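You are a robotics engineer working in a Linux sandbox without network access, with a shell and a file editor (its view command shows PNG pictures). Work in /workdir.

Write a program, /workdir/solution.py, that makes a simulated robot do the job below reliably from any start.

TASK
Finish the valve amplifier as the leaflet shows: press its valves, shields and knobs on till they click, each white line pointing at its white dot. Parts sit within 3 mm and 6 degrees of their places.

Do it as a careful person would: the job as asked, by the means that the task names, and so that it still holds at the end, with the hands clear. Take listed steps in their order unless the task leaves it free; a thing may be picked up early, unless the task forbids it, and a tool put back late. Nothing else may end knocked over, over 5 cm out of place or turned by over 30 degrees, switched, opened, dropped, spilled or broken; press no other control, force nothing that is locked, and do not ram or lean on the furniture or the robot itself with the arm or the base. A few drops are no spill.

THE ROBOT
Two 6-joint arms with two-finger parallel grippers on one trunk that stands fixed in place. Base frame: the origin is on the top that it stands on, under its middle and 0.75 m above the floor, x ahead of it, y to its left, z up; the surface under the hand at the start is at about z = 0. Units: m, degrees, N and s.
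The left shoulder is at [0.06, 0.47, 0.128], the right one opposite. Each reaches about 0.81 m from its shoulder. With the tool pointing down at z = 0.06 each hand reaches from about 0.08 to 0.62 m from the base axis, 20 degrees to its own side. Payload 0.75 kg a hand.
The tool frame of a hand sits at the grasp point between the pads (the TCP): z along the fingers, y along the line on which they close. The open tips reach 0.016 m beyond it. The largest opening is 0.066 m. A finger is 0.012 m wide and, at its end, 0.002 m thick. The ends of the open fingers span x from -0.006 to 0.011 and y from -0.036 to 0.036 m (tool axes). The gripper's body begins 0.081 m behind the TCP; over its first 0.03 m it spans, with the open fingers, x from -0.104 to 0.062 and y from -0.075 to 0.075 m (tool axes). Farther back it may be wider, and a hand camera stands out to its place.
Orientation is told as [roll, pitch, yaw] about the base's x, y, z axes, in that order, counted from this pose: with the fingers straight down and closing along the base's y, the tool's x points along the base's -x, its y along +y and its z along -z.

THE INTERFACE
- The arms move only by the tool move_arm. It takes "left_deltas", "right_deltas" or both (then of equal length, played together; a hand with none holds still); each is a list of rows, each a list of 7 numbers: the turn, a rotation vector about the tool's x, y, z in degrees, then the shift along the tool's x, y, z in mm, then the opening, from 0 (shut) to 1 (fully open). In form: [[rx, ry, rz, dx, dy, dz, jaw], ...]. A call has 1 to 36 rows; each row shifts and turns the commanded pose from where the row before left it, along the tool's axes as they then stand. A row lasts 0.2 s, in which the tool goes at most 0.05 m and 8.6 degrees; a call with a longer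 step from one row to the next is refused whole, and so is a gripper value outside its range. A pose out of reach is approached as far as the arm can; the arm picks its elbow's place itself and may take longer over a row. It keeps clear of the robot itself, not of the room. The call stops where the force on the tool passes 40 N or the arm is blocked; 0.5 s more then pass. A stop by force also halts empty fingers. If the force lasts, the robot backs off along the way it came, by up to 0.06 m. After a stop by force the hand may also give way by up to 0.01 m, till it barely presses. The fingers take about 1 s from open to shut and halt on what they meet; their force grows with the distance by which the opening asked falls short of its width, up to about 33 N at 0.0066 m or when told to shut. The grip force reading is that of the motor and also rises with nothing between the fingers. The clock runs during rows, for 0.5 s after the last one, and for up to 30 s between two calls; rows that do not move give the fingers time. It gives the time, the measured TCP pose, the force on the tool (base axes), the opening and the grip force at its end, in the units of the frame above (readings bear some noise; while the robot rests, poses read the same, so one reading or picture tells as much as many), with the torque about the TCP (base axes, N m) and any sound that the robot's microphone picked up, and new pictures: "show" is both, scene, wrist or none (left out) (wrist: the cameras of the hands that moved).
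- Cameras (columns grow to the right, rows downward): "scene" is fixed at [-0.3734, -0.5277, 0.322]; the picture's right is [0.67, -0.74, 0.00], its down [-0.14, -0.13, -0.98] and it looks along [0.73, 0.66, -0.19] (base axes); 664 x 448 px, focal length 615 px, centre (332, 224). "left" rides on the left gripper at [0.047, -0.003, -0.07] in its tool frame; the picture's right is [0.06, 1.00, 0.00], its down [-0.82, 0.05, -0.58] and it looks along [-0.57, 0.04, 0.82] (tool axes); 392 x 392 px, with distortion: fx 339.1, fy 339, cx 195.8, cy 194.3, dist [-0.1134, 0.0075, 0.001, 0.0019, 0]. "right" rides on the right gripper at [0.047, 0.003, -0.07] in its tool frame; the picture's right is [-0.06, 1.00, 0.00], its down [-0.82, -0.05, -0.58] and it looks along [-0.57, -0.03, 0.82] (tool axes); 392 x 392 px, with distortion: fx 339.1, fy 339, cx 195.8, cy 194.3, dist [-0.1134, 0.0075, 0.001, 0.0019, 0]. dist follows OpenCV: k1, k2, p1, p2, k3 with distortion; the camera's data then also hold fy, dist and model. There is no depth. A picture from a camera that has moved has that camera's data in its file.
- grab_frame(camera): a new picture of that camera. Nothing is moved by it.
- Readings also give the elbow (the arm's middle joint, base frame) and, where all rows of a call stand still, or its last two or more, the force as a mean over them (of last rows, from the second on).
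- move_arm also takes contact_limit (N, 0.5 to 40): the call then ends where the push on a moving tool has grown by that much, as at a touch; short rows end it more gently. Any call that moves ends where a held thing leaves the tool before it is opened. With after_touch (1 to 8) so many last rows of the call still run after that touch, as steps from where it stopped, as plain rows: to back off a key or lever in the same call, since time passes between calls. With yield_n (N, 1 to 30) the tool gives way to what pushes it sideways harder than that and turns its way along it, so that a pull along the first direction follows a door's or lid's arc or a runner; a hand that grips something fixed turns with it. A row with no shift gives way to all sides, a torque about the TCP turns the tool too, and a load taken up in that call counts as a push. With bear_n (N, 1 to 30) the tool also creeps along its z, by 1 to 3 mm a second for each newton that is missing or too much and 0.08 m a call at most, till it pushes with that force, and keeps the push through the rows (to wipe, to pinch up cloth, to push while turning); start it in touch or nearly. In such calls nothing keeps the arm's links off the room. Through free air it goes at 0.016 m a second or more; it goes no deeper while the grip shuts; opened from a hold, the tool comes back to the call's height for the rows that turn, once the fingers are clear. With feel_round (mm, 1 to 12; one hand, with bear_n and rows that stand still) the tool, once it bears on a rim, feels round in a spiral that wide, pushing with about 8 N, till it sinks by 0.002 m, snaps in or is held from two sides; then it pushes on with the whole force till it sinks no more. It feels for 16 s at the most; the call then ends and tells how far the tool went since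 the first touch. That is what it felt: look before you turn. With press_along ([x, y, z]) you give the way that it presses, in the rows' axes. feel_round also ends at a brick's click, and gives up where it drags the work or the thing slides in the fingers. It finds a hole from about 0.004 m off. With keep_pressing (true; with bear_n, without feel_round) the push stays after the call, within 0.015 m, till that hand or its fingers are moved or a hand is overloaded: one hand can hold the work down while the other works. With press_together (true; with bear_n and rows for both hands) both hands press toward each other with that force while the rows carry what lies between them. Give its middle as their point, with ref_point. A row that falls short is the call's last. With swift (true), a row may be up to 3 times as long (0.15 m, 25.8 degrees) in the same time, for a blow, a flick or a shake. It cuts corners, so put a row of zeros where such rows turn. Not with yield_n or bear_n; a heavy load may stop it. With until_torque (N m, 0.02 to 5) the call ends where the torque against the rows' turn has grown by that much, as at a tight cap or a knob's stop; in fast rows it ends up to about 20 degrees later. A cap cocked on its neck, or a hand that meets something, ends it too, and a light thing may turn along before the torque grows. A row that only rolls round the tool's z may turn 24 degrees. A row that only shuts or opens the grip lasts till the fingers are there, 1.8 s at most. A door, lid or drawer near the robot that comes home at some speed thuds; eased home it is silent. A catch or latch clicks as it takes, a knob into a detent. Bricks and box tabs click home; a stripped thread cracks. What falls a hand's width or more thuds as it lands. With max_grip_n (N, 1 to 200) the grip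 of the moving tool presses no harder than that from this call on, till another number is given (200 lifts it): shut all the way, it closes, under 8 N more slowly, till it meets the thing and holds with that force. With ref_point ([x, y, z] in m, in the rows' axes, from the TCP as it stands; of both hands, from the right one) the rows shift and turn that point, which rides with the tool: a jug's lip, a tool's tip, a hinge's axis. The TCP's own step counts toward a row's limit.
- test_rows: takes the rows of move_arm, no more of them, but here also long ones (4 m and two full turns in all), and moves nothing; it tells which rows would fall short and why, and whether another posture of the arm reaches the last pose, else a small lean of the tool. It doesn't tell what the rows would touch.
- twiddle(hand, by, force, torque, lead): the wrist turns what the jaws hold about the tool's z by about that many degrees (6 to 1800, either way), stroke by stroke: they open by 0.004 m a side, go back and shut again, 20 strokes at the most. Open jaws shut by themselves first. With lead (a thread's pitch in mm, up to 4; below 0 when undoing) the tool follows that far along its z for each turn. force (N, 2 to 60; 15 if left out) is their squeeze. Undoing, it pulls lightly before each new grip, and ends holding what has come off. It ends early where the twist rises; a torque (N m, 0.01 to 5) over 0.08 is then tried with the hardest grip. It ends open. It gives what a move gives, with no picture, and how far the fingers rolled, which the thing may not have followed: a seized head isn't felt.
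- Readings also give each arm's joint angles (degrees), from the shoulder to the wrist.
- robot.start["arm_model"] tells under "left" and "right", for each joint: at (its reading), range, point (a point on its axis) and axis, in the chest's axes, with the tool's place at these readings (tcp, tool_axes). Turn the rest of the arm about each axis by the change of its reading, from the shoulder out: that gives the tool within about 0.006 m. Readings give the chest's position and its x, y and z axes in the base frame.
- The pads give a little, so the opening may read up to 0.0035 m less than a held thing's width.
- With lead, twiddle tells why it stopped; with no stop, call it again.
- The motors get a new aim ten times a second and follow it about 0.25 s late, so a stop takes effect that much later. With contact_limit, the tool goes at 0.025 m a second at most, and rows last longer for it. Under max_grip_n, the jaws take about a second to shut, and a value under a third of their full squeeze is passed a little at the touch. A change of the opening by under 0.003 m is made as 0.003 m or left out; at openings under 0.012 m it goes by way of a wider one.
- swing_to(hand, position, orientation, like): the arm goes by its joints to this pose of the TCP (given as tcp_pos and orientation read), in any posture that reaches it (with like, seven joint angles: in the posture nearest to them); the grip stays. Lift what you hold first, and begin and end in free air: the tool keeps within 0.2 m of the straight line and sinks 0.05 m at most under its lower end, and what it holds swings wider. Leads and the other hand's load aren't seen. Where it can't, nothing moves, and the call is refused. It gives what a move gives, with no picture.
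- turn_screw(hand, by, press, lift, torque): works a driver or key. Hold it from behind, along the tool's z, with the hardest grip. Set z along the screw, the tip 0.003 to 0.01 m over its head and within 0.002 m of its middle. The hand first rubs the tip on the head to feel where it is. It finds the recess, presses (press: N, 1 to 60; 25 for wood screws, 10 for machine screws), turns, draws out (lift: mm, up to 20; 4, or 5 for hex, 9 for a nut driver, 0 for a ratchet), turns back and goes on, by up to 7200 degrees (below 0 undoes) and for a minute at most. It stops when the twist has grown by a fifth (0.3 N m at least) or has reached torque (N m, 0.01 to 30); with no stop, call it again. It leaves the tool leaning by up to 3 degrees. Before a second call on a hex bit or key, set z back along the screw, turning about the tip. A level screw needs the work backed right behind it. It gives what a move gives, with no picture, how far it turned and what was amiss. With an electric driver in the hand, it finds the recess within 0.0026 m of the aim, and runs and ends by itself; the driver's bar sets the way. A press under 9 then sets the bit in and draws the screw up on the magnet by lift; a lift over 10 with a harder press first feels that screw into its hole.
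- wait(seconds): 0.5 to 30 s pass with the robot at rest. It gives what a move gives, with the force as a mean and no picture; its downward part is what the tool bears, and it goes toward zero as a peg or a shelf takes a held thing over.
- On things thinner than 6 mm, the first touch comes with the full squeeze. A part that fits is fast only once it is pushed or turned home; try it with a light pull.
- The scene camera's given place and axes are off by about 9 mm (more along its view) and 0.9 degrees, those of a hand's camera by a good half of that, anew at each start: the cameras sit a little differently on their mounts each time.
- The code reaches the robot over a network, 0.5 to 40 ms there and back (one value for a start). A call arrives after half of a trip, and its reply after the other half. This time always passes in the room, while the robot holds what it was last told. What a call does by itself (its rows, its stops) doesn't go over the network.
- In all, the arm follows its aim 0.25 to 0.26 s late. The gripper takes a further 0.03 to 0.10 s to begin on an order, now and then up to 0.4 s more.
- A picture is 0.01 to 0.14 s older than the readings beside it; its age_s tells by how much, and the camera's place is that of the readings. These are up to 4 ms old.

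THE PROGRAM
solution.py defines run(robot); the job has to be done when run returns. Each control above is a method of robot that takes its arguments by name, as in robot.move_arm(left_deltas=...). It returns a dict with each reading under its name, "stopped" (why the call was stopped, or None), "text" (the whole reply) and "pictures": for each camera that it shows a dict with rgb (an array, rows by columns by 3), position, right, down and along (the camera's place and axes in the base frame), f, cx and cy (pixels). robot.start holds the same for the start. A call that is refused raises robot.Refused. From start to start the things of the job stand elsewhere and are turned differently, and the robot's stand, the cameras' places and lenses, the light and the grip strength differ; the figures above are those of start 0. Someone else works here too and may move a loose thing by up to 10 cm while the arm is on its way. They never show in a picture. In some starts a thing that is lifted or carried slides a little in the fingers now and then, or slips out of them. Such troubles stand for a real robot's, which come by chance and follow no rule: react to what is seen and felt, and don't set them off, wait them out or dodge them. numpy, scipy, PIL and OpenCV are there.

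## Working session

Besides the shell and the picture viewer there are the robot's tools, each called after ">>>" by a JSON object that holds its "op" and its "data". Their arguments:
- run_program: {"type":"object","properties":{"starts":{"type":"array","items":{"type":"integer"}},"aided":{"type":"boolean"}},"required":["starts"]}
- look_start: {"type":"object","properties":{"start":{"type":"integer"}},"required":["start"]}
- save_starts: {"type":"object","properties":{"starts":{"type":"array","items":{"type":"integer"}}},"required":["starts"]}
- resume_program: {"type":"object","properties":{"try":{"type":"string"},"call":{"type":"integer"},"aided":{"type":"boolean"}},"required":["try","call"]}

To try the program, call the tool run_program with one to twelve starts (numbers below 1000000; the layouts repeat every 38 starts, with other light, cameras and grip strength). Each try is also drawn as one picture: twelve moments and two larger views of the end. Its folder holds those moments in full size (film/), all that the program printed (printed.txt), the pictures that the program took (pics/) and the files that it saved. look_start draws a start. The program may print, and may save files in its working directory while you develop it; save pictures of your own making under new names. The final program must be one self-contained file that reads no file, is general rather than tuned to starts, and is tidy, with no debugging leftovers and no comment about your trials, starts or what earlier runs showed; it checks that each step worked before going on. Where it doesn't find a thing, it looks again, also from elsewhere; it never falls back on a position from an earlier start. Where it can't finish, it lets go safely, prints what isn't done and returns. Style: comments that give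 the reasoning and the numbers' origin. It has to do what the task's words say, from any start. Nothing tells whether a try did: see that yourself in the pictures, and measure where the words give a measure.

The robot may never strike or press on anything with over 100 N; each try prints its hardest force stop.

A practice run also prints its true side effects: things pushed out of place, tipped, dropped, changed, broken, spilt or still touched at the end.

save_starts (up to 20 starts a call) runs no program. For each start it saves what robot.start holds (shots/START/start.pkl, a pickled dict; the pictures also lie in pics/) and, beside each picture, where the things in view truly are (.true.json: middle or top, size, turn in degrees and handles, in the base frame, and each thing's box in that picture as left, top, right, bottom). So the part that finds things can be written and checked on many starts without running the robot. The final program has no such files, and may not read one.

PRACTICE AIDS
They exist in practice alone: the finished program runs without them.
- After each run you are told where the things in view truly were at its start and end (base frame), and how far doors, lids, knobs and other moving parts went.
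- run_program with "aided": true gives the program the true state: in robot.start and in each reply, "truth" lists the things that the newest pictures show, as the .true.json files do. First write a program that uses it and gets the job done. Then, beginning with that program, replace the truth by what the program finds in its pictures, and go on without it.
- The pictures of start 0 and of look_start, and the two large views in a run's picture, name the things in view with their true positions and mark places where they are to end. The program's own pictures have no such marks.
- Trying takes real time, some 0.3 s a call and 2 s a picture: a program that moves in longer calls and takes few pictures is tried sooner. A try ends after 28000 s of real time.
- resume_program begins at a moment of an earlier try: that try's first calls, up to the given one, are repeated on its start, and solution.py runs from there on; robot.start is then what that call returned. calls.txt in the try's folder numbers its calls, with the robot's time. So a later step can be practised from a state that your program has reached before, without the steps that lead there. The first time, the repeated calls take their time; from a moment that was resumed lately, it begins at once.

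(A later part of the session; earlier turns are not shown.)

>>> {"op": "run_program", "data": {"starts": [2,5,7,8,10,13,17,19,27,28,29,36], "aided": true}}

```text
start 2: the program ran to its end; ended at 4378 s after 2066 calls; force stops 0; side effects: none; picture: runs/035_start2/film.png
truly, at the start (base frame, m): valve amplifier middle [0.313, 0.022, 0.051], turned -180.0 degrees; short valve middle [0.242, 0.382, 0.015], turned 179.0 degrees; short valve middle [0.255, 0.185, 0.02], turned -49.0 degrees; tall valve middle [0.471, 0.342, 0.015], turned 5.0 degrees; tall valve middle [0.366, 0.129, 0.015], turned 90.0 degrees; valve shield middle [0.345, -0.128, 0.046], turned -90.0 degrees; valve shield middle [0.323, -0.192, 0.027], turned 87.0 degrees; pointer knob middle [0.198, -0.164, 0.011], turned -89.0 degrees; pointer knob middle [0.283, -0.146, 0.017], turned 170.0 degrees; pointer knob middle [0.262, -0.198, 0.017], turned 89.0 degrees; knob board middle [0.295, -0.162, 0.004], turned -90.0 degrees; valve board middle [0.295, 0.265, 0.012], turned -90.0 degrees; amplifier leaflet middle [0.578, 0.03, 0.133], turned -84.0 degrees; red plug middle [0.262, -0.291, 0.007], turned 90.0 degrees; red patch lead middle [0.392, -0.312, 0.003]; green patch lead middle [0.392, -0.394, 0.003]
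truly, at the end (base frame, m): valve amplifier middle [0.313, 0.022, 0.051], turned -180.0 degrees; short valve middle [0.388, 0.024, 0.086], turned -179.0 degrees; short valve middle [0.338, 0.024, 0.086], turned -179.0 degrees; tall valve middle [0.287, 0.023, 0.099], turned -179.0 degrees; tall valve middle [0.238, 0.023, 0.099], turned -179.0 degrees; valve shield middle [0.338, 0.024, 0.088], turned 89.0 degrees; valve shield middle [0.388, 0.024, 0.088], turned -78.0 degrees; pointer knob middle [0.331, 0.053, 0.061], turned -139.0 degrees; pointer knob middle [0.313, 0.082, 0.061], turned -179.0 degrees; pointer knob middle [0.375, 0.082, 0.061], turned -179.0 degrees; synthesizer tune knob middle [0.358, -0.496, 0.064], turned to 135.0 degrees (shut 0.0, open 270.0); synthesizer speed knob middle [0.358, -0.552, 0.064], turned to 135.0 degrees (shut 0.0, open 270.0); synthesizer decay knob middle [0.358, -0.608, 0.064], turned to 135.0 degrees (shut 0.0, open 270.0); patch synthesizer middle [0.302, -0.58, 0.029], turned -90.0 degrees; orange t-shirt middle [0.384, 0.519, 0.034], its own corners (two of the hem, then the upper outer ends) [[0.464, 0.523, 0.001], [0.393, 0.511, 0.001], [0.331, 0.614, 0.001], [0.438, 0.458, 0.001]], the middle of its top edge [0.304, 0.531, 0.01], 17% lying open; green plug middle [0.262, -0.416, 0.007], turned 90.0 degrees
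truly, parts that move: synthesizer tune knob turns from 0 (shut) to 270 (open) degrees: 135 at the start, 135 to 135 on the way, 135 at the end; synthesizer speed knob turns from 0 (shut) to 270 (open) degrees: 135 at the start, 135 to 135 on the way, 135 at the end; synthesizer decay knob turns from 0 (shut) to 270 (open) degrees: 135 at the start, 135 to 135 on the way, 135 at the end
Setback: a short valve is not where it was.
Setback: the fingers met something beside a knob.
Setback: a knob is not where it was.
Setback: a knob is not where it was.
Setback: a knob is not where it was.
Not done: the knob in place 3, counted from the GAIN side.
END fitted 8 cpu 511 MB 330

start 5: the program ran to its end; ended at 2861 s after 1365 calls; force stops 0; side effects: none; picture: runs/035_start5/film.png
truly, at the start (base frame, m): valve amplifier middle [0.305, 0.05, 0.051], turned -90.0 degrees; short valve middle [0.164, 0.228, 0.015], turned 87.0 degrees; short valve middle [0.241, 0.178, 0.015], turned -87.0 degrees; tall valve middle [0.362, 0.342, 0.015], turned -120.0 degrees; tall valve middle [0.392, 0.195, 0.015], turned -61.0 degrees; valve shield middle [0.366, -0.134, 0.026], turned 115.0 degrees; valve shield middle [0.347, -0.24, 0.024], turned -157.0 degrees; pointer knob middle [0.205, -0.102, 0.013], turned -86.0 degrees; pointer knob middle [0.193, -0.219, 0.011], turned 88.0 degrees; knob board middle [0.295, -0.162, 0.004], turned -90.0 degrees; valve board middle [0.295, 0.265, 0.012], turned -90.0 degrees; red plug middle [0.262, -0.291, 0.007], turned 90.0 degrees; red patch lead middle [0.392, -0.312, 0.003]; red plug middle [0.262, -0.333, 0.007], turned 90.0 degrees; amplifier leaflet middle [0.589, 0.115, 0.133], turned -91.0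 degrees; green plug middle [0.262, -0.374, 0.007], turned 90.0 degrees
truly, at the end (base frame, m): valve amplifier middle [0.305, 0.05, 0.051], turned -90.0 degrees; tall valve middle [0.303, 0.024, 0.099], turned -88.0 degrees; tall valve middle [0.303, -0.025, 0.099], turned -90.0 degrees; valve shield middle [0.303, 0.125, 0.088], turned -1.0 degrees; valve shield middle [0.303, 0.075, 0.088], turned -107.0 degrees; pointer knob middle [0.245, 0.112, 0.061], turned -87.0 degrees; pointer knob middle [0.245, 0.05, 0.061], turned -90.0 degrees; pointer knob middle [0.245, -0.012, 0.061], turned -90.0 degrees; synthesizer tune knob middle [0.358, -0.496, 0.064], turned to 135.0 degrees (shut 0.0, open 270.0); synthesizer speed knob middle [0.358, -0.552, 0.064], turned to 135.0 degrees (shut 0.0, open 270.0); synthesizer decay knob middle [0.358, -0.608, 0.064], turned to 135.0 degrees (shut 0.0, open 270.0); patch synthesizer middle [0.302, -0.58, 0.029], turned -90.0 degrees; green plug middle [0.262, -0.416, 0.007], turned 90.0 degrees; orange t-shirt middle [0.384, 0.519, 0.034], its own corners (two of the hem, then the upper outer ends) [[0.464, 0.523, 0.001], [0.393, 0.511, 0.001], [0.331, 0.614, 0.001], [0.438, 0.458, 0.001]], the middle of its top edge [0.304, 0.531, 0.01], 17% lying open; green plug middle [0.262, -0.374, 0.007], turned 90.0 degrees; synthesizer level knob middle [0.358, -0.664, 0.064], turned to 135.0 degrees (shut 0.0, open 270.0)
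truly, parts that move: synthesizer tune knob turns from 0 (shut) to 270 (open) degrees: 135 at the start, 135 to 135 on the way, 135 at the end; synthesizer speed knob turns from 0 (shut) to 270 (open) degrees: 135 at the start, 135 to 135 on the way, 135 at the end; synthesizer decay knob turns from 0 (shut) to 270 (open) degrees: 135 at the start, 135 to 135 on the way, 135 at the end; synthesizer level knob turns from 0 (shut) to 270 (open) degrees: 135 at the start, 135 to 135 on the way, 135 at the end
END fitted 9 cpu 352 MB 338

start 7: the program ran to its end; ended at 2538 s after 1227 calls; force stops 0; side effects: none; picture: runs/035_start7/film.png
truly, at the start (base frame, m): valve amplifier middle [0.272, 0.005, 0.051], turned -4.0 degrees; short valve middle [0.288, 0.294, 0.015], turned 72.0 degrees; short valve middle [0.265, 0.114, 0.015], turned -94.0 degrees; tall valve middle [0.33, 0.246, 0.058], turned -90.0 degrees; tall valve middle [0.345, 0.124, 0.015], turned -120.0 degrees; valve shield middle [0.365, -0.115, 0.018], turned 94.0 degrees; valve shield middle [0.388, -0.291, 0.019], turned -92.0 degrees; pointer knob middle [0.212, -0.134, 0.011], turned 9.0 degrees; pointer knob middle [0.279, -0.156, 0.017], turned 11.0 degrees; pointer knob middle [0.219, -0.255, 0.017], turned 105.0 degrees; knob board middle [0.292, -0.214, 0.004], turned -86.0 degrees; valve board middle [0.295, 0.215, 0.012], turned -90.0 degrees; amplifier leaflet middle [0.558, 0.12, 0.133], turned -98.0 degrees; red plug middle [0.262, -0.341, 0.007], turned 90.0 degrees; red patch lead middle [0.391, -0.362, 0.003]; red plug middle [0.262, -0.383, 0.007], turned 90.0 degrees
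truly, at the end (base frame, m): valve amplifier middle [0.272, 0.005, 0.051], turned -4.0 degrees; short valve middle [0.197, 0.008, 0.086], turned -6.0 degrees; short valve middle [0.247, 0.005, 0.086], turned -5.0 degrees; tall valve middle [0.298, 0.001, 0.099], turned -5.0 degrees; tall valve middle [0.347, -0.003, 0.099], turned -3.0 degrees; valve shield middle [0.247, 0.005, 0.088], turned -121.0 degrees; valve shield middle [0.197, 0.008, 0.088], turned -150.0 degrees; pointer knob middle [0.33, -0.06, 0.061], turned -4.0 degrees; pointer knob middle [0.206, -0.05, 0.061], turned -4.0 degrees; pointer knob middle [0.268, -0.055, 0.061], turned -5.0 degrees; synthesizer tune knob middle [0.358, -0.546, 0.064], turned to 135.0 degrees (shut 0.0, open 270.0); synthesizer speed knob middle [0.358, -0.602, 0.064], turned to 135.0 degrees (shut 0.0, open 270.0); orange t-shirt middle [0.384, 0.467, 0.032], its own corners (two of the hem, then the upper outer ends) [[0.464, 0.473, 0.001], [0.394, 0.461, 0.001], [0.331, 0.564, 0.001], [0.438, 0.407, 0.001]], the middle of its top edge [0.304, 0.48, 0.009], 17% lying open; green plug middle [0.262, -0.466, 0.007], turned 90.0 degrees; green plug middle [0.262, -0.424, 0.007], turned 90.0 degrees; red plug middle [0.262, -0.383, 0.007], turned 90.0 degrees
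truly, parts that move: synthesizer tune knob turns from 0 (shut) to 270 (open) degrees: 135 at the start, 135 to 135 on the way, 135 at the end; synthesizer speed knob turns from 0 (shut) to 270 (open) degrees: 135 at the start, 135 to 135 on the way, 135 at the end
END fitted 9 cpu 335 MB 313

start 8: the program ran to its end; ended at 2292 s after 1095 calls; force stops 0; side effects: none; picture: runs/035_start8/film.png
truly, at the start (base frame, m): valve amplifier middle [0.305, 0.15, 0.051], turned -90.0 degrees; short valve middle [0.204, 0.403, 0.015], turned 172.0 degrees; short valve middle [0.285, 0.286, 0.038], turned 165.0 degrees; tall valve middle [0.329, 0.531, 0.015], turned -92.0 degrees; tall valve middle [0.379, 0.29, 0.015], turned -65.0 degrees; valve shield middle [0.388, -0.051, 0.024], turned 60.0 degrees; valve shield middle [0.343, -0.109, 0.046], turned -93.0 degrees; pointer knob middle [0.242, -0.03, 0.017], turned -93.0 degrees; pointer knob middle [0.293, 0.015, 0.011], turned -12.0 degrees; pointer knob middle [0.247, -0.075, 0.017], turned 5.0 degrees; synthesizer speed knob middle [0.358, -0.452, 0.064], turned to 135.0 degrees (shut 0.0, open 270.0); synthesizer decay knob middle [0.358, -0.508, 0.064], turned to 135.0 degrees (shut 0.0, open 270.0); synthesizer tune knob middle [0.358, -0.396, 0.064], turned to 135.0 degrees (shut 0.0, open 270.0); synthesizer level knob middle [0.358, -0.564, 0.064], turned to 135.0 degrees (shut 0.0, open 270.0); patch synthesizer middle [0.302, -0.48, 0.029], turned -90.0 degrees; green patch lead middle [0.391, -0.295, 0.003]
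truly, at the end (base frame, m): valve amplifier middle [0.305, 0.15, 0.051], turned -90.0 degrees; short valve middle [0.303, 0.175, 0.086], turned -89.0 degrees; short valve middle [0.303, 0.224, 0.086], turned -89.0 degrees; tall valve middle [0.303, 0.124, 0.099], turned -86.0 degrees; tall valve middle [0.303, 0.075, 0.099], turned -90.0 degrees; valve shield middle [0.303, 0.225, 0.088], turned 129.0 degrees; valve shield middle [0.303, 0.175, 0.089], turned -81.0 degrees; pointer knob middle [0.242, -0.03, 0.017], turned -93.0 degrees; pointer knob middle [0.293, 0.015, 0.011], turned -12.0 degrees; pointer knob middle [0.251, 0.194, 0.059], turned -67.0 degrees; synthesizer speed knob middle [0.358, -0.452, 0.064], turned to 135.0 degrees (shut 0.0, open 270.0); synthesizer decay knob middle [0.358, -0.508, 0.064], turned to 135.0 degrees (shut 0.0, open 270.0); synthesizer tune knob middle [0.358, -0.396, 0.064], turned to 135.0 degrees (shut 0.0, open 270.0); synthesizer level knob middle [0.358, -0.564, 0.064], turned to 135.0 degrees (shut 0.0, open 270.0); patch synthesizer middle [0.302, -0.48, 0.029], turned -90.0 degrees; valve board middle [0.297, 0.358, 0.012], turned -90.0 degrees
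truly, parts that move: synthesizer speed knob turns from 0 (shut) to 270 (open) degrees: 135 at the start, 135 to 135 on the way, 135 at the end; synthesizer decay knob turns from 0 (shut) to 270 (open) degrees: 135 at the start, 135 to 135 on the way, 135 at the end; synthesizer tune knob turns from 0 (shut) to 270 (open) degrees: 135 at the start, 135 to 135 on the way, 135 at the end; synthesizer level knob turns from 0 (shut) to 270 (open) degrees: 135 at the start, 135 to 135 on the way, 135 at the end; window handle turns from 0 (shut) to 90 (open) degrees: 0 at the start, 0 to 0 on the way, 0 at the end
Setback: the fingers met something beside a shield.
Setback: a knob has slid so that the hand has no room.
Setback: the fingers met something beside a knob.
Setback: a knob doesn't go home.
Setback: the hand can't get at a short valve.
Setback: the hand can't get at a short valve.
Setback: the hand can't get at a short valve.
Setback: the hand can't get at a short valve.
Not done: the knob in place 1, counted from the GAIN side.
Not done: the knob in place 2, counted from the GAIN side.
Not done: the knob in place 3, counted from the GAIN side.
END fitted 6 cpu 268 MB 348

start 10: the program ran to its end; ended at 2018 s after 956 calls; force stops 0; side effects: none; picture: runs/035_start10/film.png
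truly, at the start (base frame, m): valve amplifier middle [0.305, 0.05, 0.051], turned -90.0 degrees; short valve middle [0.268, 0.299, 0.045], turned -91.0 degrees; short valve middle [0.266, 0.237, 0.045], turned -91.0 degrees; tall valve middle [0.343, 0.345, 0.015], turned -102.0 degrees; tall valve middle [0.326, 0.187, 0.015], turned -94.0 degrees; valve shield middle [0.353, -0.118, 0.026], turned 165.0 degrees; valve shield middle [0.351, -0.229, 0.026], turned -22.0 degrees; pointer knob middle [0.218, -0.121, 0.017], turned -50.0 degrees; pointer knob middle [0.283, -0.147, 0.017], turned -173.0 degrees; pointer knob middle [0.232, -0.191, 0.017], turned -115.0 degrees; knob board middle [0.288, -0.171, 0.004], turned -81.0 degrees; valve board middle [0.302, 0.267, 0.012], turned -91.0 degrees; amplifier leaflet middle [0.564, 0.125, 0.133], turned -86.0 degrees; red plug middle [0.262, -0.291, 0.007], turned 90.0 degrees; red patch lead middle [0.392, -0.312, 0.003]; red plug middle [0.262, -0.333, 0.007], turned 90.0 degrees
truly, at the end (base frame, m): valve amplifier middle [0.305, 0.05, 0.051], turned -90.0 degrees; short valve middle [0.303, 0.075, 0.086], turned -89.0 degrees; short valve middle [0.303, 0.125, 0.086], turned -89.0 degrees; tall valve middle [0.303, 0.024, 0.099], turned -88.0 degrees; tall valve middle [0.303, -0.025, 0.099], turned -89.0 degrees; valve shield middle [0.303, 0.075, 0.088], turned -92.0 degrees; valve shield middle [0.303, 0.125, 0.088], turned -36.0 degrees; pointer knob middle [0.245, 0.05, 0.061], turned -90.0 degrees; pointer knob middle [0.245, -0.012, 0.061], turned -90.0 degrees; pointer knob middle [0.245, 0.112, 0.061], turned -88.0 degrees; synthesizer tune knob middle [0.358, -0.496, 0.064], turned to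 135.0 degrees (shut 0.0, open 270.0); synthesizer speed knob middle [0.358, -0.552, 0.064], turned to 135.0 degrees (shut 0.0, open 270.0); synthesizer decay knob middle [0.358, -0.608, 0.064], turned to 135.0 degrees (shut 0.0, open 270.0); orange t-shirt middle [0.384, 0.519, 0.034], its own corners (two of the hem, then the upper outer ends) [[0.464, 0.523, 0.001], [0.393, 0.511, 0.001], [0.331, 0.614, 0.001], [0.438, 0.458, 0.001]], the middle of its top edge [0.304, 0.531, 0.01], 17% lying open; patch synthesizer middle [0.302, -0.58, 0.029], turned -90.0 degrees; green plug middle [0.262, -0.416, 0.007], turned 90.0 degrees
truly, parts that move: synthesizer tune knob turns from 0 (shut) to 270 (open) degrees: 135 at the start, 135 to 135 on the way, 135 at the end; synthesizer speed knob turns from 0 (shut) to 270 (open) degrees: 135 at the start, 135 to 135 on the way, 135 at the end; synthesizer decay knob turns from 0 (shut) to 270 (open) degrees: 135 at the start, 135 to 135 on the way, 135 at the end
END fitted 9 cpu 274 MB 338

start 13: the program ran to its end; ended at 1937 s after 952 calls; force stops 0; side effects: none; picture: runs/035_start13/film.png
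truly, at the start (base frame, m): valve amplifier middle [0.305, 0.05, 0.051], turned -90.0 degrees; short valve middle [0.26, 0.296, 0.045], turned -90.0 degrees; short valve middle [0.26, 0.234, 0.045], turned -90.0 degrees; tall valve middle [0.46, 0.284, 0.015], turned 179.0 degrees; tall valve middle [0.342, 0.176, 0.015], turned -90.0 degrees; valve shield middle [0.366, -0.131, 0.026], turned -165.0 degrees; valve shield middle [0.379, -0.201, 0.025], turned -65.0 degrees; pointer knob middle [0.242, -0.119, 0.017], turned -96.0 degrees; pointer knob middle [0.282, -0.116, 0.017], turned 12.0 degrees; pointer knob middle [0.224, -0.194, 0.017], turned 175.0 degrees; knob board middle [0.293, -0.164, 0.004], turned -96.0 degrees; amplifier leaflet middle [0.563, -0.042, 0.133], turned -82.0 degrees; valve board middle [0.295, 0.265, 0.012], turned -90.0 degrees; red plug middle [0.262, -0.291, 0.007], turned 90.0 degrees; red patch lead middle [0.391, -0.312, 0.003]; green plug middle [0.262, -0.374, 0.007], turned 90.0 degrees
truly, at the end (base frame, m): valve amplifier middle [0.305, 0.05, 0.051], turned -90.0 degrees; short valve middle [0.303, 0.075, 0.086], turned -89.0 degrees; short valve middle [0.303, 0.125, 0.086], turned -89.0 degrees; tall valve middle [0.303, -0.025, 0.099], turned -88.0 degrees; tall valve middle [0.303, 0.024, 0.099], turned -89.0 degrees; valve shield middle [0.303, 0.075, 0.088], turned -109.0 degrees; valve shield middle [0.303, 0.125, 0.088], turned 131.0 degrees; pointer knob middle [0.245, 0.112, 0.061], turned -92.0 degrees; pointer knob middle [0.245, 0.05, 0.061], turned -91.0 degrees; pointer knob middle [0.245, -0.012, 0.061], turned -90.0 degrees; synthesizer tune knob middle [0.358, -0.496, 0.064], turned to 135.0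 degrees (shut 0.0, open 270.0); synthesizer speed knob middle [0.358, -0.552, 0.064], turned to 135.0 degrees (shut 0.0, open 270.0); synthesizer decay knob middle [0.358, -0.608, 0.064], turned to 135.0 degrees (shut 0.0, open 270.0); patch synthesizer middle [0.302, -0.58, 0.029], turned -90.0 degrees; orange t-shirt middle [0.384, 0.519, 0.034], its own corners (two of the hem, then the upper outer ends) [[0.464, 0.523, 0.001], [0.394, 0.511, 0.001], [0.331, 0.614, 0.001], [0.438, 0.457, 0.001]], the middle of its top edge [0.304, 0.531, 0.01], 17% lying open; green plug middle [0.262, -0.416, 0.007], turned 90.0 degrees
truly, parts that move: synthesizer tune knob turns from 0 (shut) to 270 (open) degrees: 135 at the start, 135 to 135 on the way, 135 at the end; synthesizer speed knob turns from 0 (shut) to 270 (open) degrees: 135 at the start, 135 to 135 on the way, 135 at the end; synthesizer decay knob turns from 0 (shut) to 270 (open) degrees: 135 at the start, 135 to 135 on the way, 135 at the end
END fitted 9 cpu 244 MB 333

start 17: the program ran to its end; ended at 2096 s after 1005 calls; force stops 0; side effects: none; picture: runs/035_start17/film.png
truly, at the start (base frame, m): valve amplifier middle [0.305, 0.05, 0.051], turned -90.0 degrees; short valve middle [0.26, 0.296, 0.045], turned -90.0 degrees; short valve middle [0.158, 0.232, 0.015], turned 26.0 degrees; tall valve middle [0.478, 0.292, 0.015], turned -3.0 degrees; tall valve middle [0.318, 0.182, 0.015], turned -101.0 degrees; valve shield middle [0.306, -0.102, 0.026], turned 163.0 degrees; valve shield middle [0.346, -0.233, 0.025], turned -25.0 degrees; pointer knob middle [0.224, -0.099, 0.017], turned 42.0 degrees; pointer knob middle [0.283, -0.162, 0.017], turned -90.0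 degrees; pointer knob middle [0.223, -0.192, 0.017], turned 12.0 degrees; valve board middle [0.295, 0.265, 0.012], turned -90.0 degrees; knob board middle [0.295, -0.162, 0.004], turned -90.0 degrees; red plug middle [0.262, -0.291, 0.007], turned 90.0 degrees; amplifier leaflet middle [0.579, -0.018, 0.133], turned -97.0 degrees; red plug middle [0.262, -0.333, 0.007], turned 90.0 degrees; red patch lead middle [0.391, -0.312, 0.003]
truly, at the end (base frame, m): valve amplifier middle [0.305, 0.05, 0.051], turned -90.0 degrees; tall valve middle [0.303, 0.024, 0.099], turned -89.0 degrees; tall valve middle [0.303, -0.025, 0.099], turned -89.0 degrees; valve shield middle [0.303, 0.075, 0.088], turned 55.0 degrees; valve shield middle [0.303, 0.125, 0.088], turned -149.0 degrees; pointer knob middle [0.245, -0.012, 0.061], turned -89.0 degrees; pointer knob middle [0.245, 0.112, 0.061], turned -88.0 degrees; pointer knob middle [0.245, 0.05, 0.061], turned -91.0 degrees; synthesizer tune knob middle [0.358, -0.496, 0.064], turned to 135.0 degrees (shut 0.0, open 270.0); synthesizer speed knob middle [0.358, -0.552, 0.064], turned to 135.0 degrees (shut 0.0, open 270.0); synthesizer decay knob middle [0.358, -0.608, 0.064], turned to 135.0 degrees (shut 0.0, open 270.0); orange t-shirt middle [0.384, 0.519, 0.034], its own corners (two of the hem, then the upper outer ends) [[0.464, 0.523, 0.001], [0.394, 0.511, 0.001], [0.331, 0.614, 0.001], [0.438, 0.457, 0.001]], the middle of its top edge [0.304, 0.531, 0.01], 17% lying open; patch synthesizer middle [0.302, -0.58, 0.029], turned -90.0 degrees; green plug middle [0.262, -0.416, 0.007], turned 90.0 degrees; green plug middle [0.262, -0.374, 0.007], turned 90.0 degrees; synthesizer level knob middle [0.358, -0.664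, 0.064], turned to 135.0 degrees (shut 0.0, open 270.0)
truly, parts that move: synthesizer tune knob turns from 0 (shut) to 270 (open) degrees: 135 at the start, 135 to 135 on the way, 135 at the end; synthesizer speed knob turns from 0 (shut) to 270 (open) degrees: 135 at the start, 135 to 135 on the way, 135 at the end; synthesizer decay knob turns from 0 (shut) to 270 (open) degrees: 135 at the start, 135 to 135 on the way, 135 at the end; synthesizer level knob turns from 0 (shut) to 270 (open) degrees: 135 at the start, 135 to 135 on the way, 135 at the end
END fitted 9 cpu 261 MB 343

start 19: the program ran to its end; ended at 2033 s after 992 calls; force stops 0; side effects: none; picture: runs/035_start19/film.png
truly, at the start (base frame, m): valve amplifier middle [0.305, -0.05, 0.051], turned -90.0 degrees; short valve middle [0.125, 0.306, 0.015], turned 133.0 degrees; short valve middle [0.26, 0.134, 0.045], turned -90.0 degrees; tall valve middle [0.377, 0.19, 0.048], turned -180.0 degrees; tall valve middle [0.457, 0.108, 0.015], turned 174.0 degrees; valve shield middle [0.305, -0.207, 0.026], turned 167.0 degrees; valve shield middle [0.353, -0.304, 0.026], turned -158.0 degrees; pointer knob middle [0.24, -0.222, 0.017], turned -90.0 degrees; pointer knob middle [0.274, -0.277, 0.017], turned 16.0 degrees; pointer knob middle [0.223, -0.336, 0.013], turned 16.0 degrees; valve board middle [0.295, 0.165, 0.012], turned -90.0 degrees; knob board middle [0.295, -0.262, 0.004], turned -90.0 degrees; red plug middle [0.262, -0.391, 0.007], turned 90.0 degrees; amplifier leaflet middle [0.542, -0.128, 0.133], turned -95.0 degrees; red patch lead middle [0.391, -0.412, 0.003]; red plug middle [0.262, -0.433, 0.007], turned 90.0 degrees
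truly, at the end (base frame, m): valve amplifier middle [0.305, -0.05, 0.051], turned -90.0 degrees; short valve middle [0.303, -0.025, 0.086], turned -90.0 degrees; short valve middle [0.303, 0.025, 0.086], turned -90.0 degrees; tall valve middle [0.303, -0.076, 0.099], turned -89.0 degrees; tall valve middle [0.303, -0.125, 0.099], turned -89.0 degrees; valve shield middle [0.303, -0.025, 0.088], turned -151.0 degrees; valve shield middle [0.303, 0.025, 0.088], turned -154.0 degrees; pointer knob middle [0.245, 0.012, 0.061], turned -90.0 degrees; pointer knob middle [0.245, -0.05, 0.061], turned -91.0 degrees; pointer knob middle [0.245, -0.112, 0.061], turned -90.0 degrees; synthesizer tune knob middle [0.358, -0.596, 0.064], turned to 135.0 degrees (shut 0.0, open 270.0); green plug middle [0.262, -0.474, 0.007], turned 90.0 degrees; red plug middle [0.262, -0.433, 0.007], turned 90.0 degrees; green plug middle [0.262, -0.516, 0.007], turned 90.0 degrees; orange t-shirt middle [0.385, 0.419, 0.034], its own corners (two of the hem, then the upper outer ends) [[0.464, 0.423, 0.001], [0.394, 0.411, 0.001], [0.331, 0.514, 0.001], [0.438, 0.357, 0.001]], the middle of its top edge [0.304, 0.431, 0.01], 17% lying open; red plug middle [0.262, -0.391, 0.007], turned 90.0 degrees
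truly, parts that move: synthesizer tune knob turns from 0 (shut) to 270 (open) degrees: 135 at the start, 135 to 135 on the way, 135 at the end; synthesizer speed knob turns from 0 (shut) to 270 (open) degrees: 135 at the start, 135 to 135 on the way, 135 at the end; synthesizer decay knob turns from 0 (shut) to 270 (open) degrees: 135 at the start, 135 to 135 on the way, 135 at the end
END fitted 9 cpu 247 MB 331

start 27: the program ran to its end; ended at 2350 s after 1161 calls; force stops 0; side effects: none; picture: runs/035_start27/film.png
truly, at the start (base frame, m): valve amplifier middle [0.305, -0.05, 0.051], turned -90.0 degrees; short valve middle [0.153, 0.218, 0.015], turned 8.0 degrees; short valve middle [0.268, 0.086, 0.015], turned -91.0 degrees; tall valve middle [0.412, 0.245, 0.015], turned 101.0 degrees; tall valve middle [0.505, 0.138, 0.015], turned 5.0 degrees; valve shield middle [0.328, -0.24, 0.027], turned 162.0 degrees; valve shield middle [0.345, -0.334, 0.026], turned -102.0 degrees; pointer knob middle [0.274, -0.232, 0.017], turned 161.0 degrees; pointer knob middle [0.303, -0.186, 0.013], turned 13.0 degrees; valve board middle [0.295, 0.165, 0.012], turned -90.0 degrees; knob board middle [0.292, -0.26, 0.004], turned -93.0 degrees; amplifier leaflet middle [0.548, -0.136, 0.133], turned -88.0 degrees; red plug middle [0.262, -0.391, 0.007], turned 90.0 degrees; red patch lead middle [0.392, -0.412, 0.003]; red plug middle [0.262, -0.433, 0.007], turned 90.0 degrees; green plug middle [0.262, -0.474, 0.007], turned 90.0 degrees
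truly, at the end (base frame, m): valve amplifier middle [0.305, -0.05, 0.051], turned -90.0 degrees; short valve middle [0.303, 0.025, 0.086], turned -90.0 degrees; short valve middle [0.303, -0.025, 0.086], turned -91.0 degrees; tall valve middle [0.303, -0.076, 0.099], turned -91.0 degrees; tall valve middle [0.303, -0.125, 0.099], turned -88.0 degrees; valve shield middle [0.303, -0.025, 0.088], turned 105.0 degrees; valve shield middle [0.303, 0.025, 0.088], turned 9.0 degrees; pointer knob middle [0.245, -0.05, 0.061], turned -90.0 degrees; pointer knob middle [0.245, -0.112, 0.061], turned -90.0 degrees; pointer knob middle [0.245, 0.012, 0.061], turned -90.0 degrees; synthesizer tune knob middle [0.358, -0.596, 0.064], turned to 135.0 degrees (shut 0.0, open 270.0); green plug middle [0.262, -0.474, 0.007], turned 90.0 degrees; orange t-shirt middle [0.383, 0.419, 0.033], its own corners (two of the hem, then the upper outer ends) [[0.464, 0.424, 0.002], [0.393, 0.411, 0.001], [0.331, 0.514, 0.001], [0.438, 0.358, 0.001]], the middle of its top edge [0.303, 0.43, 0.009], 18% lying open; red plug middle [0.262, -0.433, 0.007], turned 90.0 degrees; green plug middle [0.262, -0.516, 0.007], turned 90.0 degrees; red plug middle [0.262, -0.391, 0.007], turned 90.0 degrees
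truly, parts that move: synthesizer tune knob turns from 0 (shut) to 270 (open) degrees: 135 at the start, 135 to 135 on the way, 135 at the end; synthesizer speed knob turns from 0 (shut) to 270 (open) degrees: 135 at the start, 135 to 135 on the way, 135 at the end
Setback: the fingers met something beside a short valve.
END fitted 9 cpu 297 MB 335

start 28: the program ran to its end; ended at 2175 s after 1034 calls; force stops 1, the hardest at 46 N; side effects: none; picture: runs/035_start28/film.png
truly, at the start (base frame, m): valve amplifier middle [0.305, 0.05, 0.051], turned -90.0 degrees; short valve middle [0.26, 0.296, 0.045], turned -90.0 degrees; short valve middle [0.195, 0.238, 0.015], turned -173.0 degrees; tall valve middle [0.33, 0.296, 0.058], turned -90.0 degrees; tall valve middle [0.323, 0.185, 0.015], turned 87.0 degrees; valve shield middle [0.367, -0.127, 0.026], turned -119.0 degrees; valve shield middle [0.358, -0.209, 0.026], turned -61.0 degrees; pointer knob middle [0.242, -0.12, 0.017], turned 172.0 degrees; pointer knob middle [0.294, -0.072, 0.011], turned -172.0 degrees; pointer knob middle [0.275, -0.176, 0.017], turned -173.0 degrees; valve board middle [0.295, 0.265, 0.012], turned -90.0 degrees; knob board middle [0.308, -0.162, 0.004], turned -77.0 degrees; amplifier leaflet middle [0.553, 0.064, 0.133], turned -93.0 degrees; red plug middle [0.262, -0.291, 0.007], turned 90.0 degrees; red plug middle [0.262, -0.333, 0.007], turned 90.0 degrees; red patch lead middle [0.392, -0.312, 0.003]
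truly, at the end (base frame, m): valve amplifier middle [0.305, 0.05, 0.051], turned -90.0 degrees; tall valve middle [0.303, 0.024, 0.099], turned -90.0 degrees; tall valve middle [0.303, -0.025, 0.099], turned -91.0 degrees; valve shield middle [0.303, 0.075, 0.088], turned -137.0 degrees; valve shield middle [0.303, 0.125, 0.088], turned 169.0 degrees; pointer knob middle [0.245, 0.112, 0.061], turned -90.0 degrees; pointer knob middle [0.245, -0.012, 0.061], turned -90.0 degrees; pointer knob middle [0.245, 0.05, 0.061], turned -89.0 degrees; synthesizer tune knob middle [0.358, -0.496, 0.064], turned to 135.0 degrees (shut 0.0, open 270.0); synthesizer speed knob middle [0.358, -0.552, 0.064], turned to 135.0 degrees (shut 0.0, open 270.0); synthesizer decay knob middle [0.358, -0.608, 0.064], turned to 135.0 degrees (shut 0.0, open 270.0); patch synthesizer middle [0.302, -0.58, 0.029], turned -90.0 degrees; green plug middle [0.262, -0.416, 0.007], turned 90.0 degrees; orange t-shirt middle [0.382, 0.518, 0.031], its own corners (two of the hem, then the upper outer ends) [[0.464, 0.524, 0.002], [0.393, 0.511, 0.001], [0.331, 0.614, 0.001], [0.438, 0.457, 0.001]], the middle of its top edge [0.303, 0.53, 0.009], 18% lying open; green plug middle [0.262, -0.374, 0.007], turned 90.0 degrees; synthesizer level knob middle [0.358, -0.664, 0.064], turned to 135.0 degrees (shut 0.0, open 270.0)
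truly, parts that move: synthesizer tune knob turns from 0 (shut) to 270 (open) degrees: 135 at the start, 135 to 135 on the way, 135 at the end; synthesizer speed knob turns from 0 (shut) to 270 (open) degrees: 135 at the start, 135 to 135 on the way, 135 at the end; synthesizer decay knob turns from 0 (shut) to 270 (open) degrees: 135 at the start, 135 to 135 on the way, 135 at the end; synthesizer level knob turns from 0 (shut) to 270 (open) degrees: 135 at the start, 135 to 135 on the way, 135 at the end
Setback: stopped in row 5 (right hand): the force on the tool passed its limit at 46 N (the readings are from after the stop); the commanded pose is now the measured one.
END fitted 9 cpu 267 MB 325

start 29: the program ran to its end; ended at 1961 s after 942 calls; force stops 0; side effects: none; picture: runs/035_start29/film.png
truly, at the start (base frame, m): valve amplifier middle [0.305, 0.05, 0.051], turned -90.0 degrees; short valve middle [0.19, 0.291, 0.015], turned -176.0 degrees; short valve middle [0.271, 0.187, 0.038], turned -87.0 degrees; tall valve middle [0.33, 0.296, 0.058], turned -90.0 degrees; tall valve middle [0.368, 0.176, 0.015], turned -89.0 degrees; valve shield middle [0.374, -0.136, 0.026], turned 98.0 degrees; valve shield middle [0.317, -0.208, 0.026], turned 169.0 degrees; pointer knob middle [0.216, -0.091, 0.009], turned -1.0 degrees; pointer knob middle [0.288, -0.154, 0.017], turned -106.0 degrees; pointer knob middle [0.232, -0.193, 0.017], turned -104.0 degrees; valve board middle [0.295, 0.265, 0.012], turned -90.0 degrees; knob board middle [0.295, -0.167, 0.004], turned -104.0 degrees; amplifier leaflet middle [0.581, 0.139, 0.133], turned -98.0 degrees; red plug middle [0.262, -0.291, 0.007], turned 90.0 degrees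; red patch lead middle [0.392, -0.312, 0.003]; red plug middle [0.262, -0.333, 0.007], turned 90.0 degrees
truly, at the end (base frame, m): valve amplifier middle [0.305, 0.05, 0.051], turned -90.0 degrees; short valve middle [0.303, 0.075, 0.086], turned -90.0 degrees; short valve middle [0.303, 0.125, 0.086], turned -90.0 degrees; tall valve middle [0.303, 0.024, 0.099], turned -90.0 degrees; tall valve middle [0.303, -0.025, 0.099], turned -92.0 degrees; valve shield middle [0.303, 0.125, 0.088], turned 7.0 degrees; valve shield middle [0.303, 0.075, 0.088], turned -79.0 degrees; pointer knob middle [0.245, -0.012, 0.061], turned -91.0 degrees; pointer knob middle [0.245, 0.112, 0.061], turned -88.0 degrees; pointer knob middle [0.245, 0.05, 0.061], turned -90.0 degrees; synthesizer tune knob middle [0.358, -0.496, 0.064], turned to 135.0 degrees (shut 0.0, open 270.0); synthesizer speed knob middle [0.358, -0.552, 0.064], turned to 135.0 degrees (shut 0.0, open 270.0); synthesizer decay knob middle [0.358, -0.608, 0.064], turned to 135.0 degrees (shut 0.0, open 270.0); patch synthesizer middle [0.302, -0.58, 0.029], turned -90.0 degrees; orange t-shirt middle [0.384, 0.519, 0.032], its own corners (two of the hem, then the upper outer ends) [[0.464, 0.523, 0.001], [0.393, 0.511, 0.001], [0.331, 0.614, 0.001], [0.438, 0.457, 0.001]], the middle of its top edge [0.304, 0.531, 0.009], 17% lying open; green plug middle [0.262, -0.416, 0.007], turned 90.0 degrees
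truly, parts that move: synthesizer tune knob turns from 0 (shut) to 270 (open) degrees: 135 at the start, 135 to 135 on the way, 135 at the end; synthesizer speed knob turns from 0 (shut) to 270 (open) degrees: 135 at the start, 135 to 135 on the way, 135 at the end; synthesizer decay knob turns from 0 (shut) to 270 (open) degrees: 135 at the start, 135 to 135 on the way, 135 at the end
END fitted 9 cpu 230 MB 338

start 36: the program ran to its end; ended at 1803 s after 880 calls; force stops 0; side effects: none; picture: runs/035_start36/film.png
truly, at the start (base frame, m): valve amplifier middle [0.305, 0.163, 0.051], turned -85.0 degrees; short valve middle [0.242, 0.448, 0.015], turned 100.0 degrees; short valve middle [0.261, 0.333, 0.045], turned -92.0 degrees; tall valve middle [0.335, 0.503, 0.015], turned -101.0 degrees; tall valve middle [0.331, 0.331, 0.058], turned -92.0 degrees; valve shield middle [0.34, -0.014, 0.046], turned -85.0 degrees; valve shield middle [0.461, -0.058, 0.018], turned -173.0 degrees; pointer knob middle [0.235, -0.016, 0.017], turned -85.0 degrees; pointer knob middle [0.295, -0.025, 0.017], turned 32.0 degrees; pointer knob middle [0.265, -0.101, 0.017], turned 28.0 degrees; synthesizer speed knob middle [0.358, -0.452, 0.064], turned to 135.0 degrees (shut 0.0, open 270.0); synthesizer decay knob middle [0.358, -0.508, 0.064], turned to 135.0 degrees (shut 0.0, open 270.0); synthesizer tune knob middle [0.358, -0.396, 0.064], turned to 135.0 degrees (shut 0.0, open 270.0); synthesizer level knob middle [0.358, -0.564, 0.064], turned to 135.0 degrees (shut 0.0, open 270.0); patch synthesizer middle [0.302, -0.48, 0.029], turned -90.0 degrees; green patch lead middle [0.391, -0.295, 0.003]
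truly, at the end (base frame, m): valve amplifier middle [0.305, 0.163, 0.051], turned -85.0 degrees; tall valve middle [0.31, 0.089, 0.099], turned -85.0 degrees; tall valve middle [0.306, 0.137, 0.099], turned -86.0 degrees; valve shield middle [0.301, 0.188, 0.088], turned -173.0 degrees; valve shield middle [0.297, 0.238, 0.088], turned 173.0 degrees; pointer knob middle [0.246, 0.159, 0.061], turned -86.0 degrees; pointer knob middle [0.251, 0.097, 0.061], turned -86.0 degrees; pointer knob middle [0.241, 0.22, 0.061], turned -86.0 degrees; synthesizer speed knob middle [0.358, -0.452, 0.064], turned to 135.0 degrees (shut 0.0, open 270.0); synthesizer decay knob middle [0.358, -0.508, 0.064], turned to 135.0 degrees (shut 0.0, open 270.0); synthesizer tune knob middle [0.358, -0.396, 0.064], turned to 135.0 degrees (shut 0.0, open 270.0); synthesizer level knob middle [0.358, -0.564, 0.064], turned to 135.0 degrees (shut 0.0, open 270.0); patch synthesizer middle [0.302, -0.48, 0.029], turned -90.0 degrees; orange t-shirt middle [0.384, 0.618, 0.033], its own corners (two of the hem, then the upper outer ends) [[0.464, 0.623, 0.001], [0.394, 0.611, 0.001], [0.331, 0.714, 0.001], [0.438, 0.557, 0.001]], the middle of its top edge [0.304, 0.63, 0.009], 18% lying open; green plug middle [0.262, -0.316, 0.007], turned 90.0 degrees; green plug middle [0.262, -0.274, 0.007], turned 90.0 degrees
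truly, parts that move: synthesizer speed knob turns from 0 (shut) to 270 (open) degrees: 135 at the start, 135 to 135 on the way, 135 at the end; synthesizer decay knob turns from 0 (shut) to 270 (open) degrees: 135 at the start, 135 to 135 on the way, 135 at the end; synthesizer tune knob turns from 0 (shut) to 270 (open) degrees: 135 at the start, 135 to 135 on the way, 135 at the end; synthesizer level knob turns from 0 (shut) to 270 (open) degrees: 135 at the start, 135 to 135 on the way, 135 at the end
END fitted 9 cpu 222 MB 342
```

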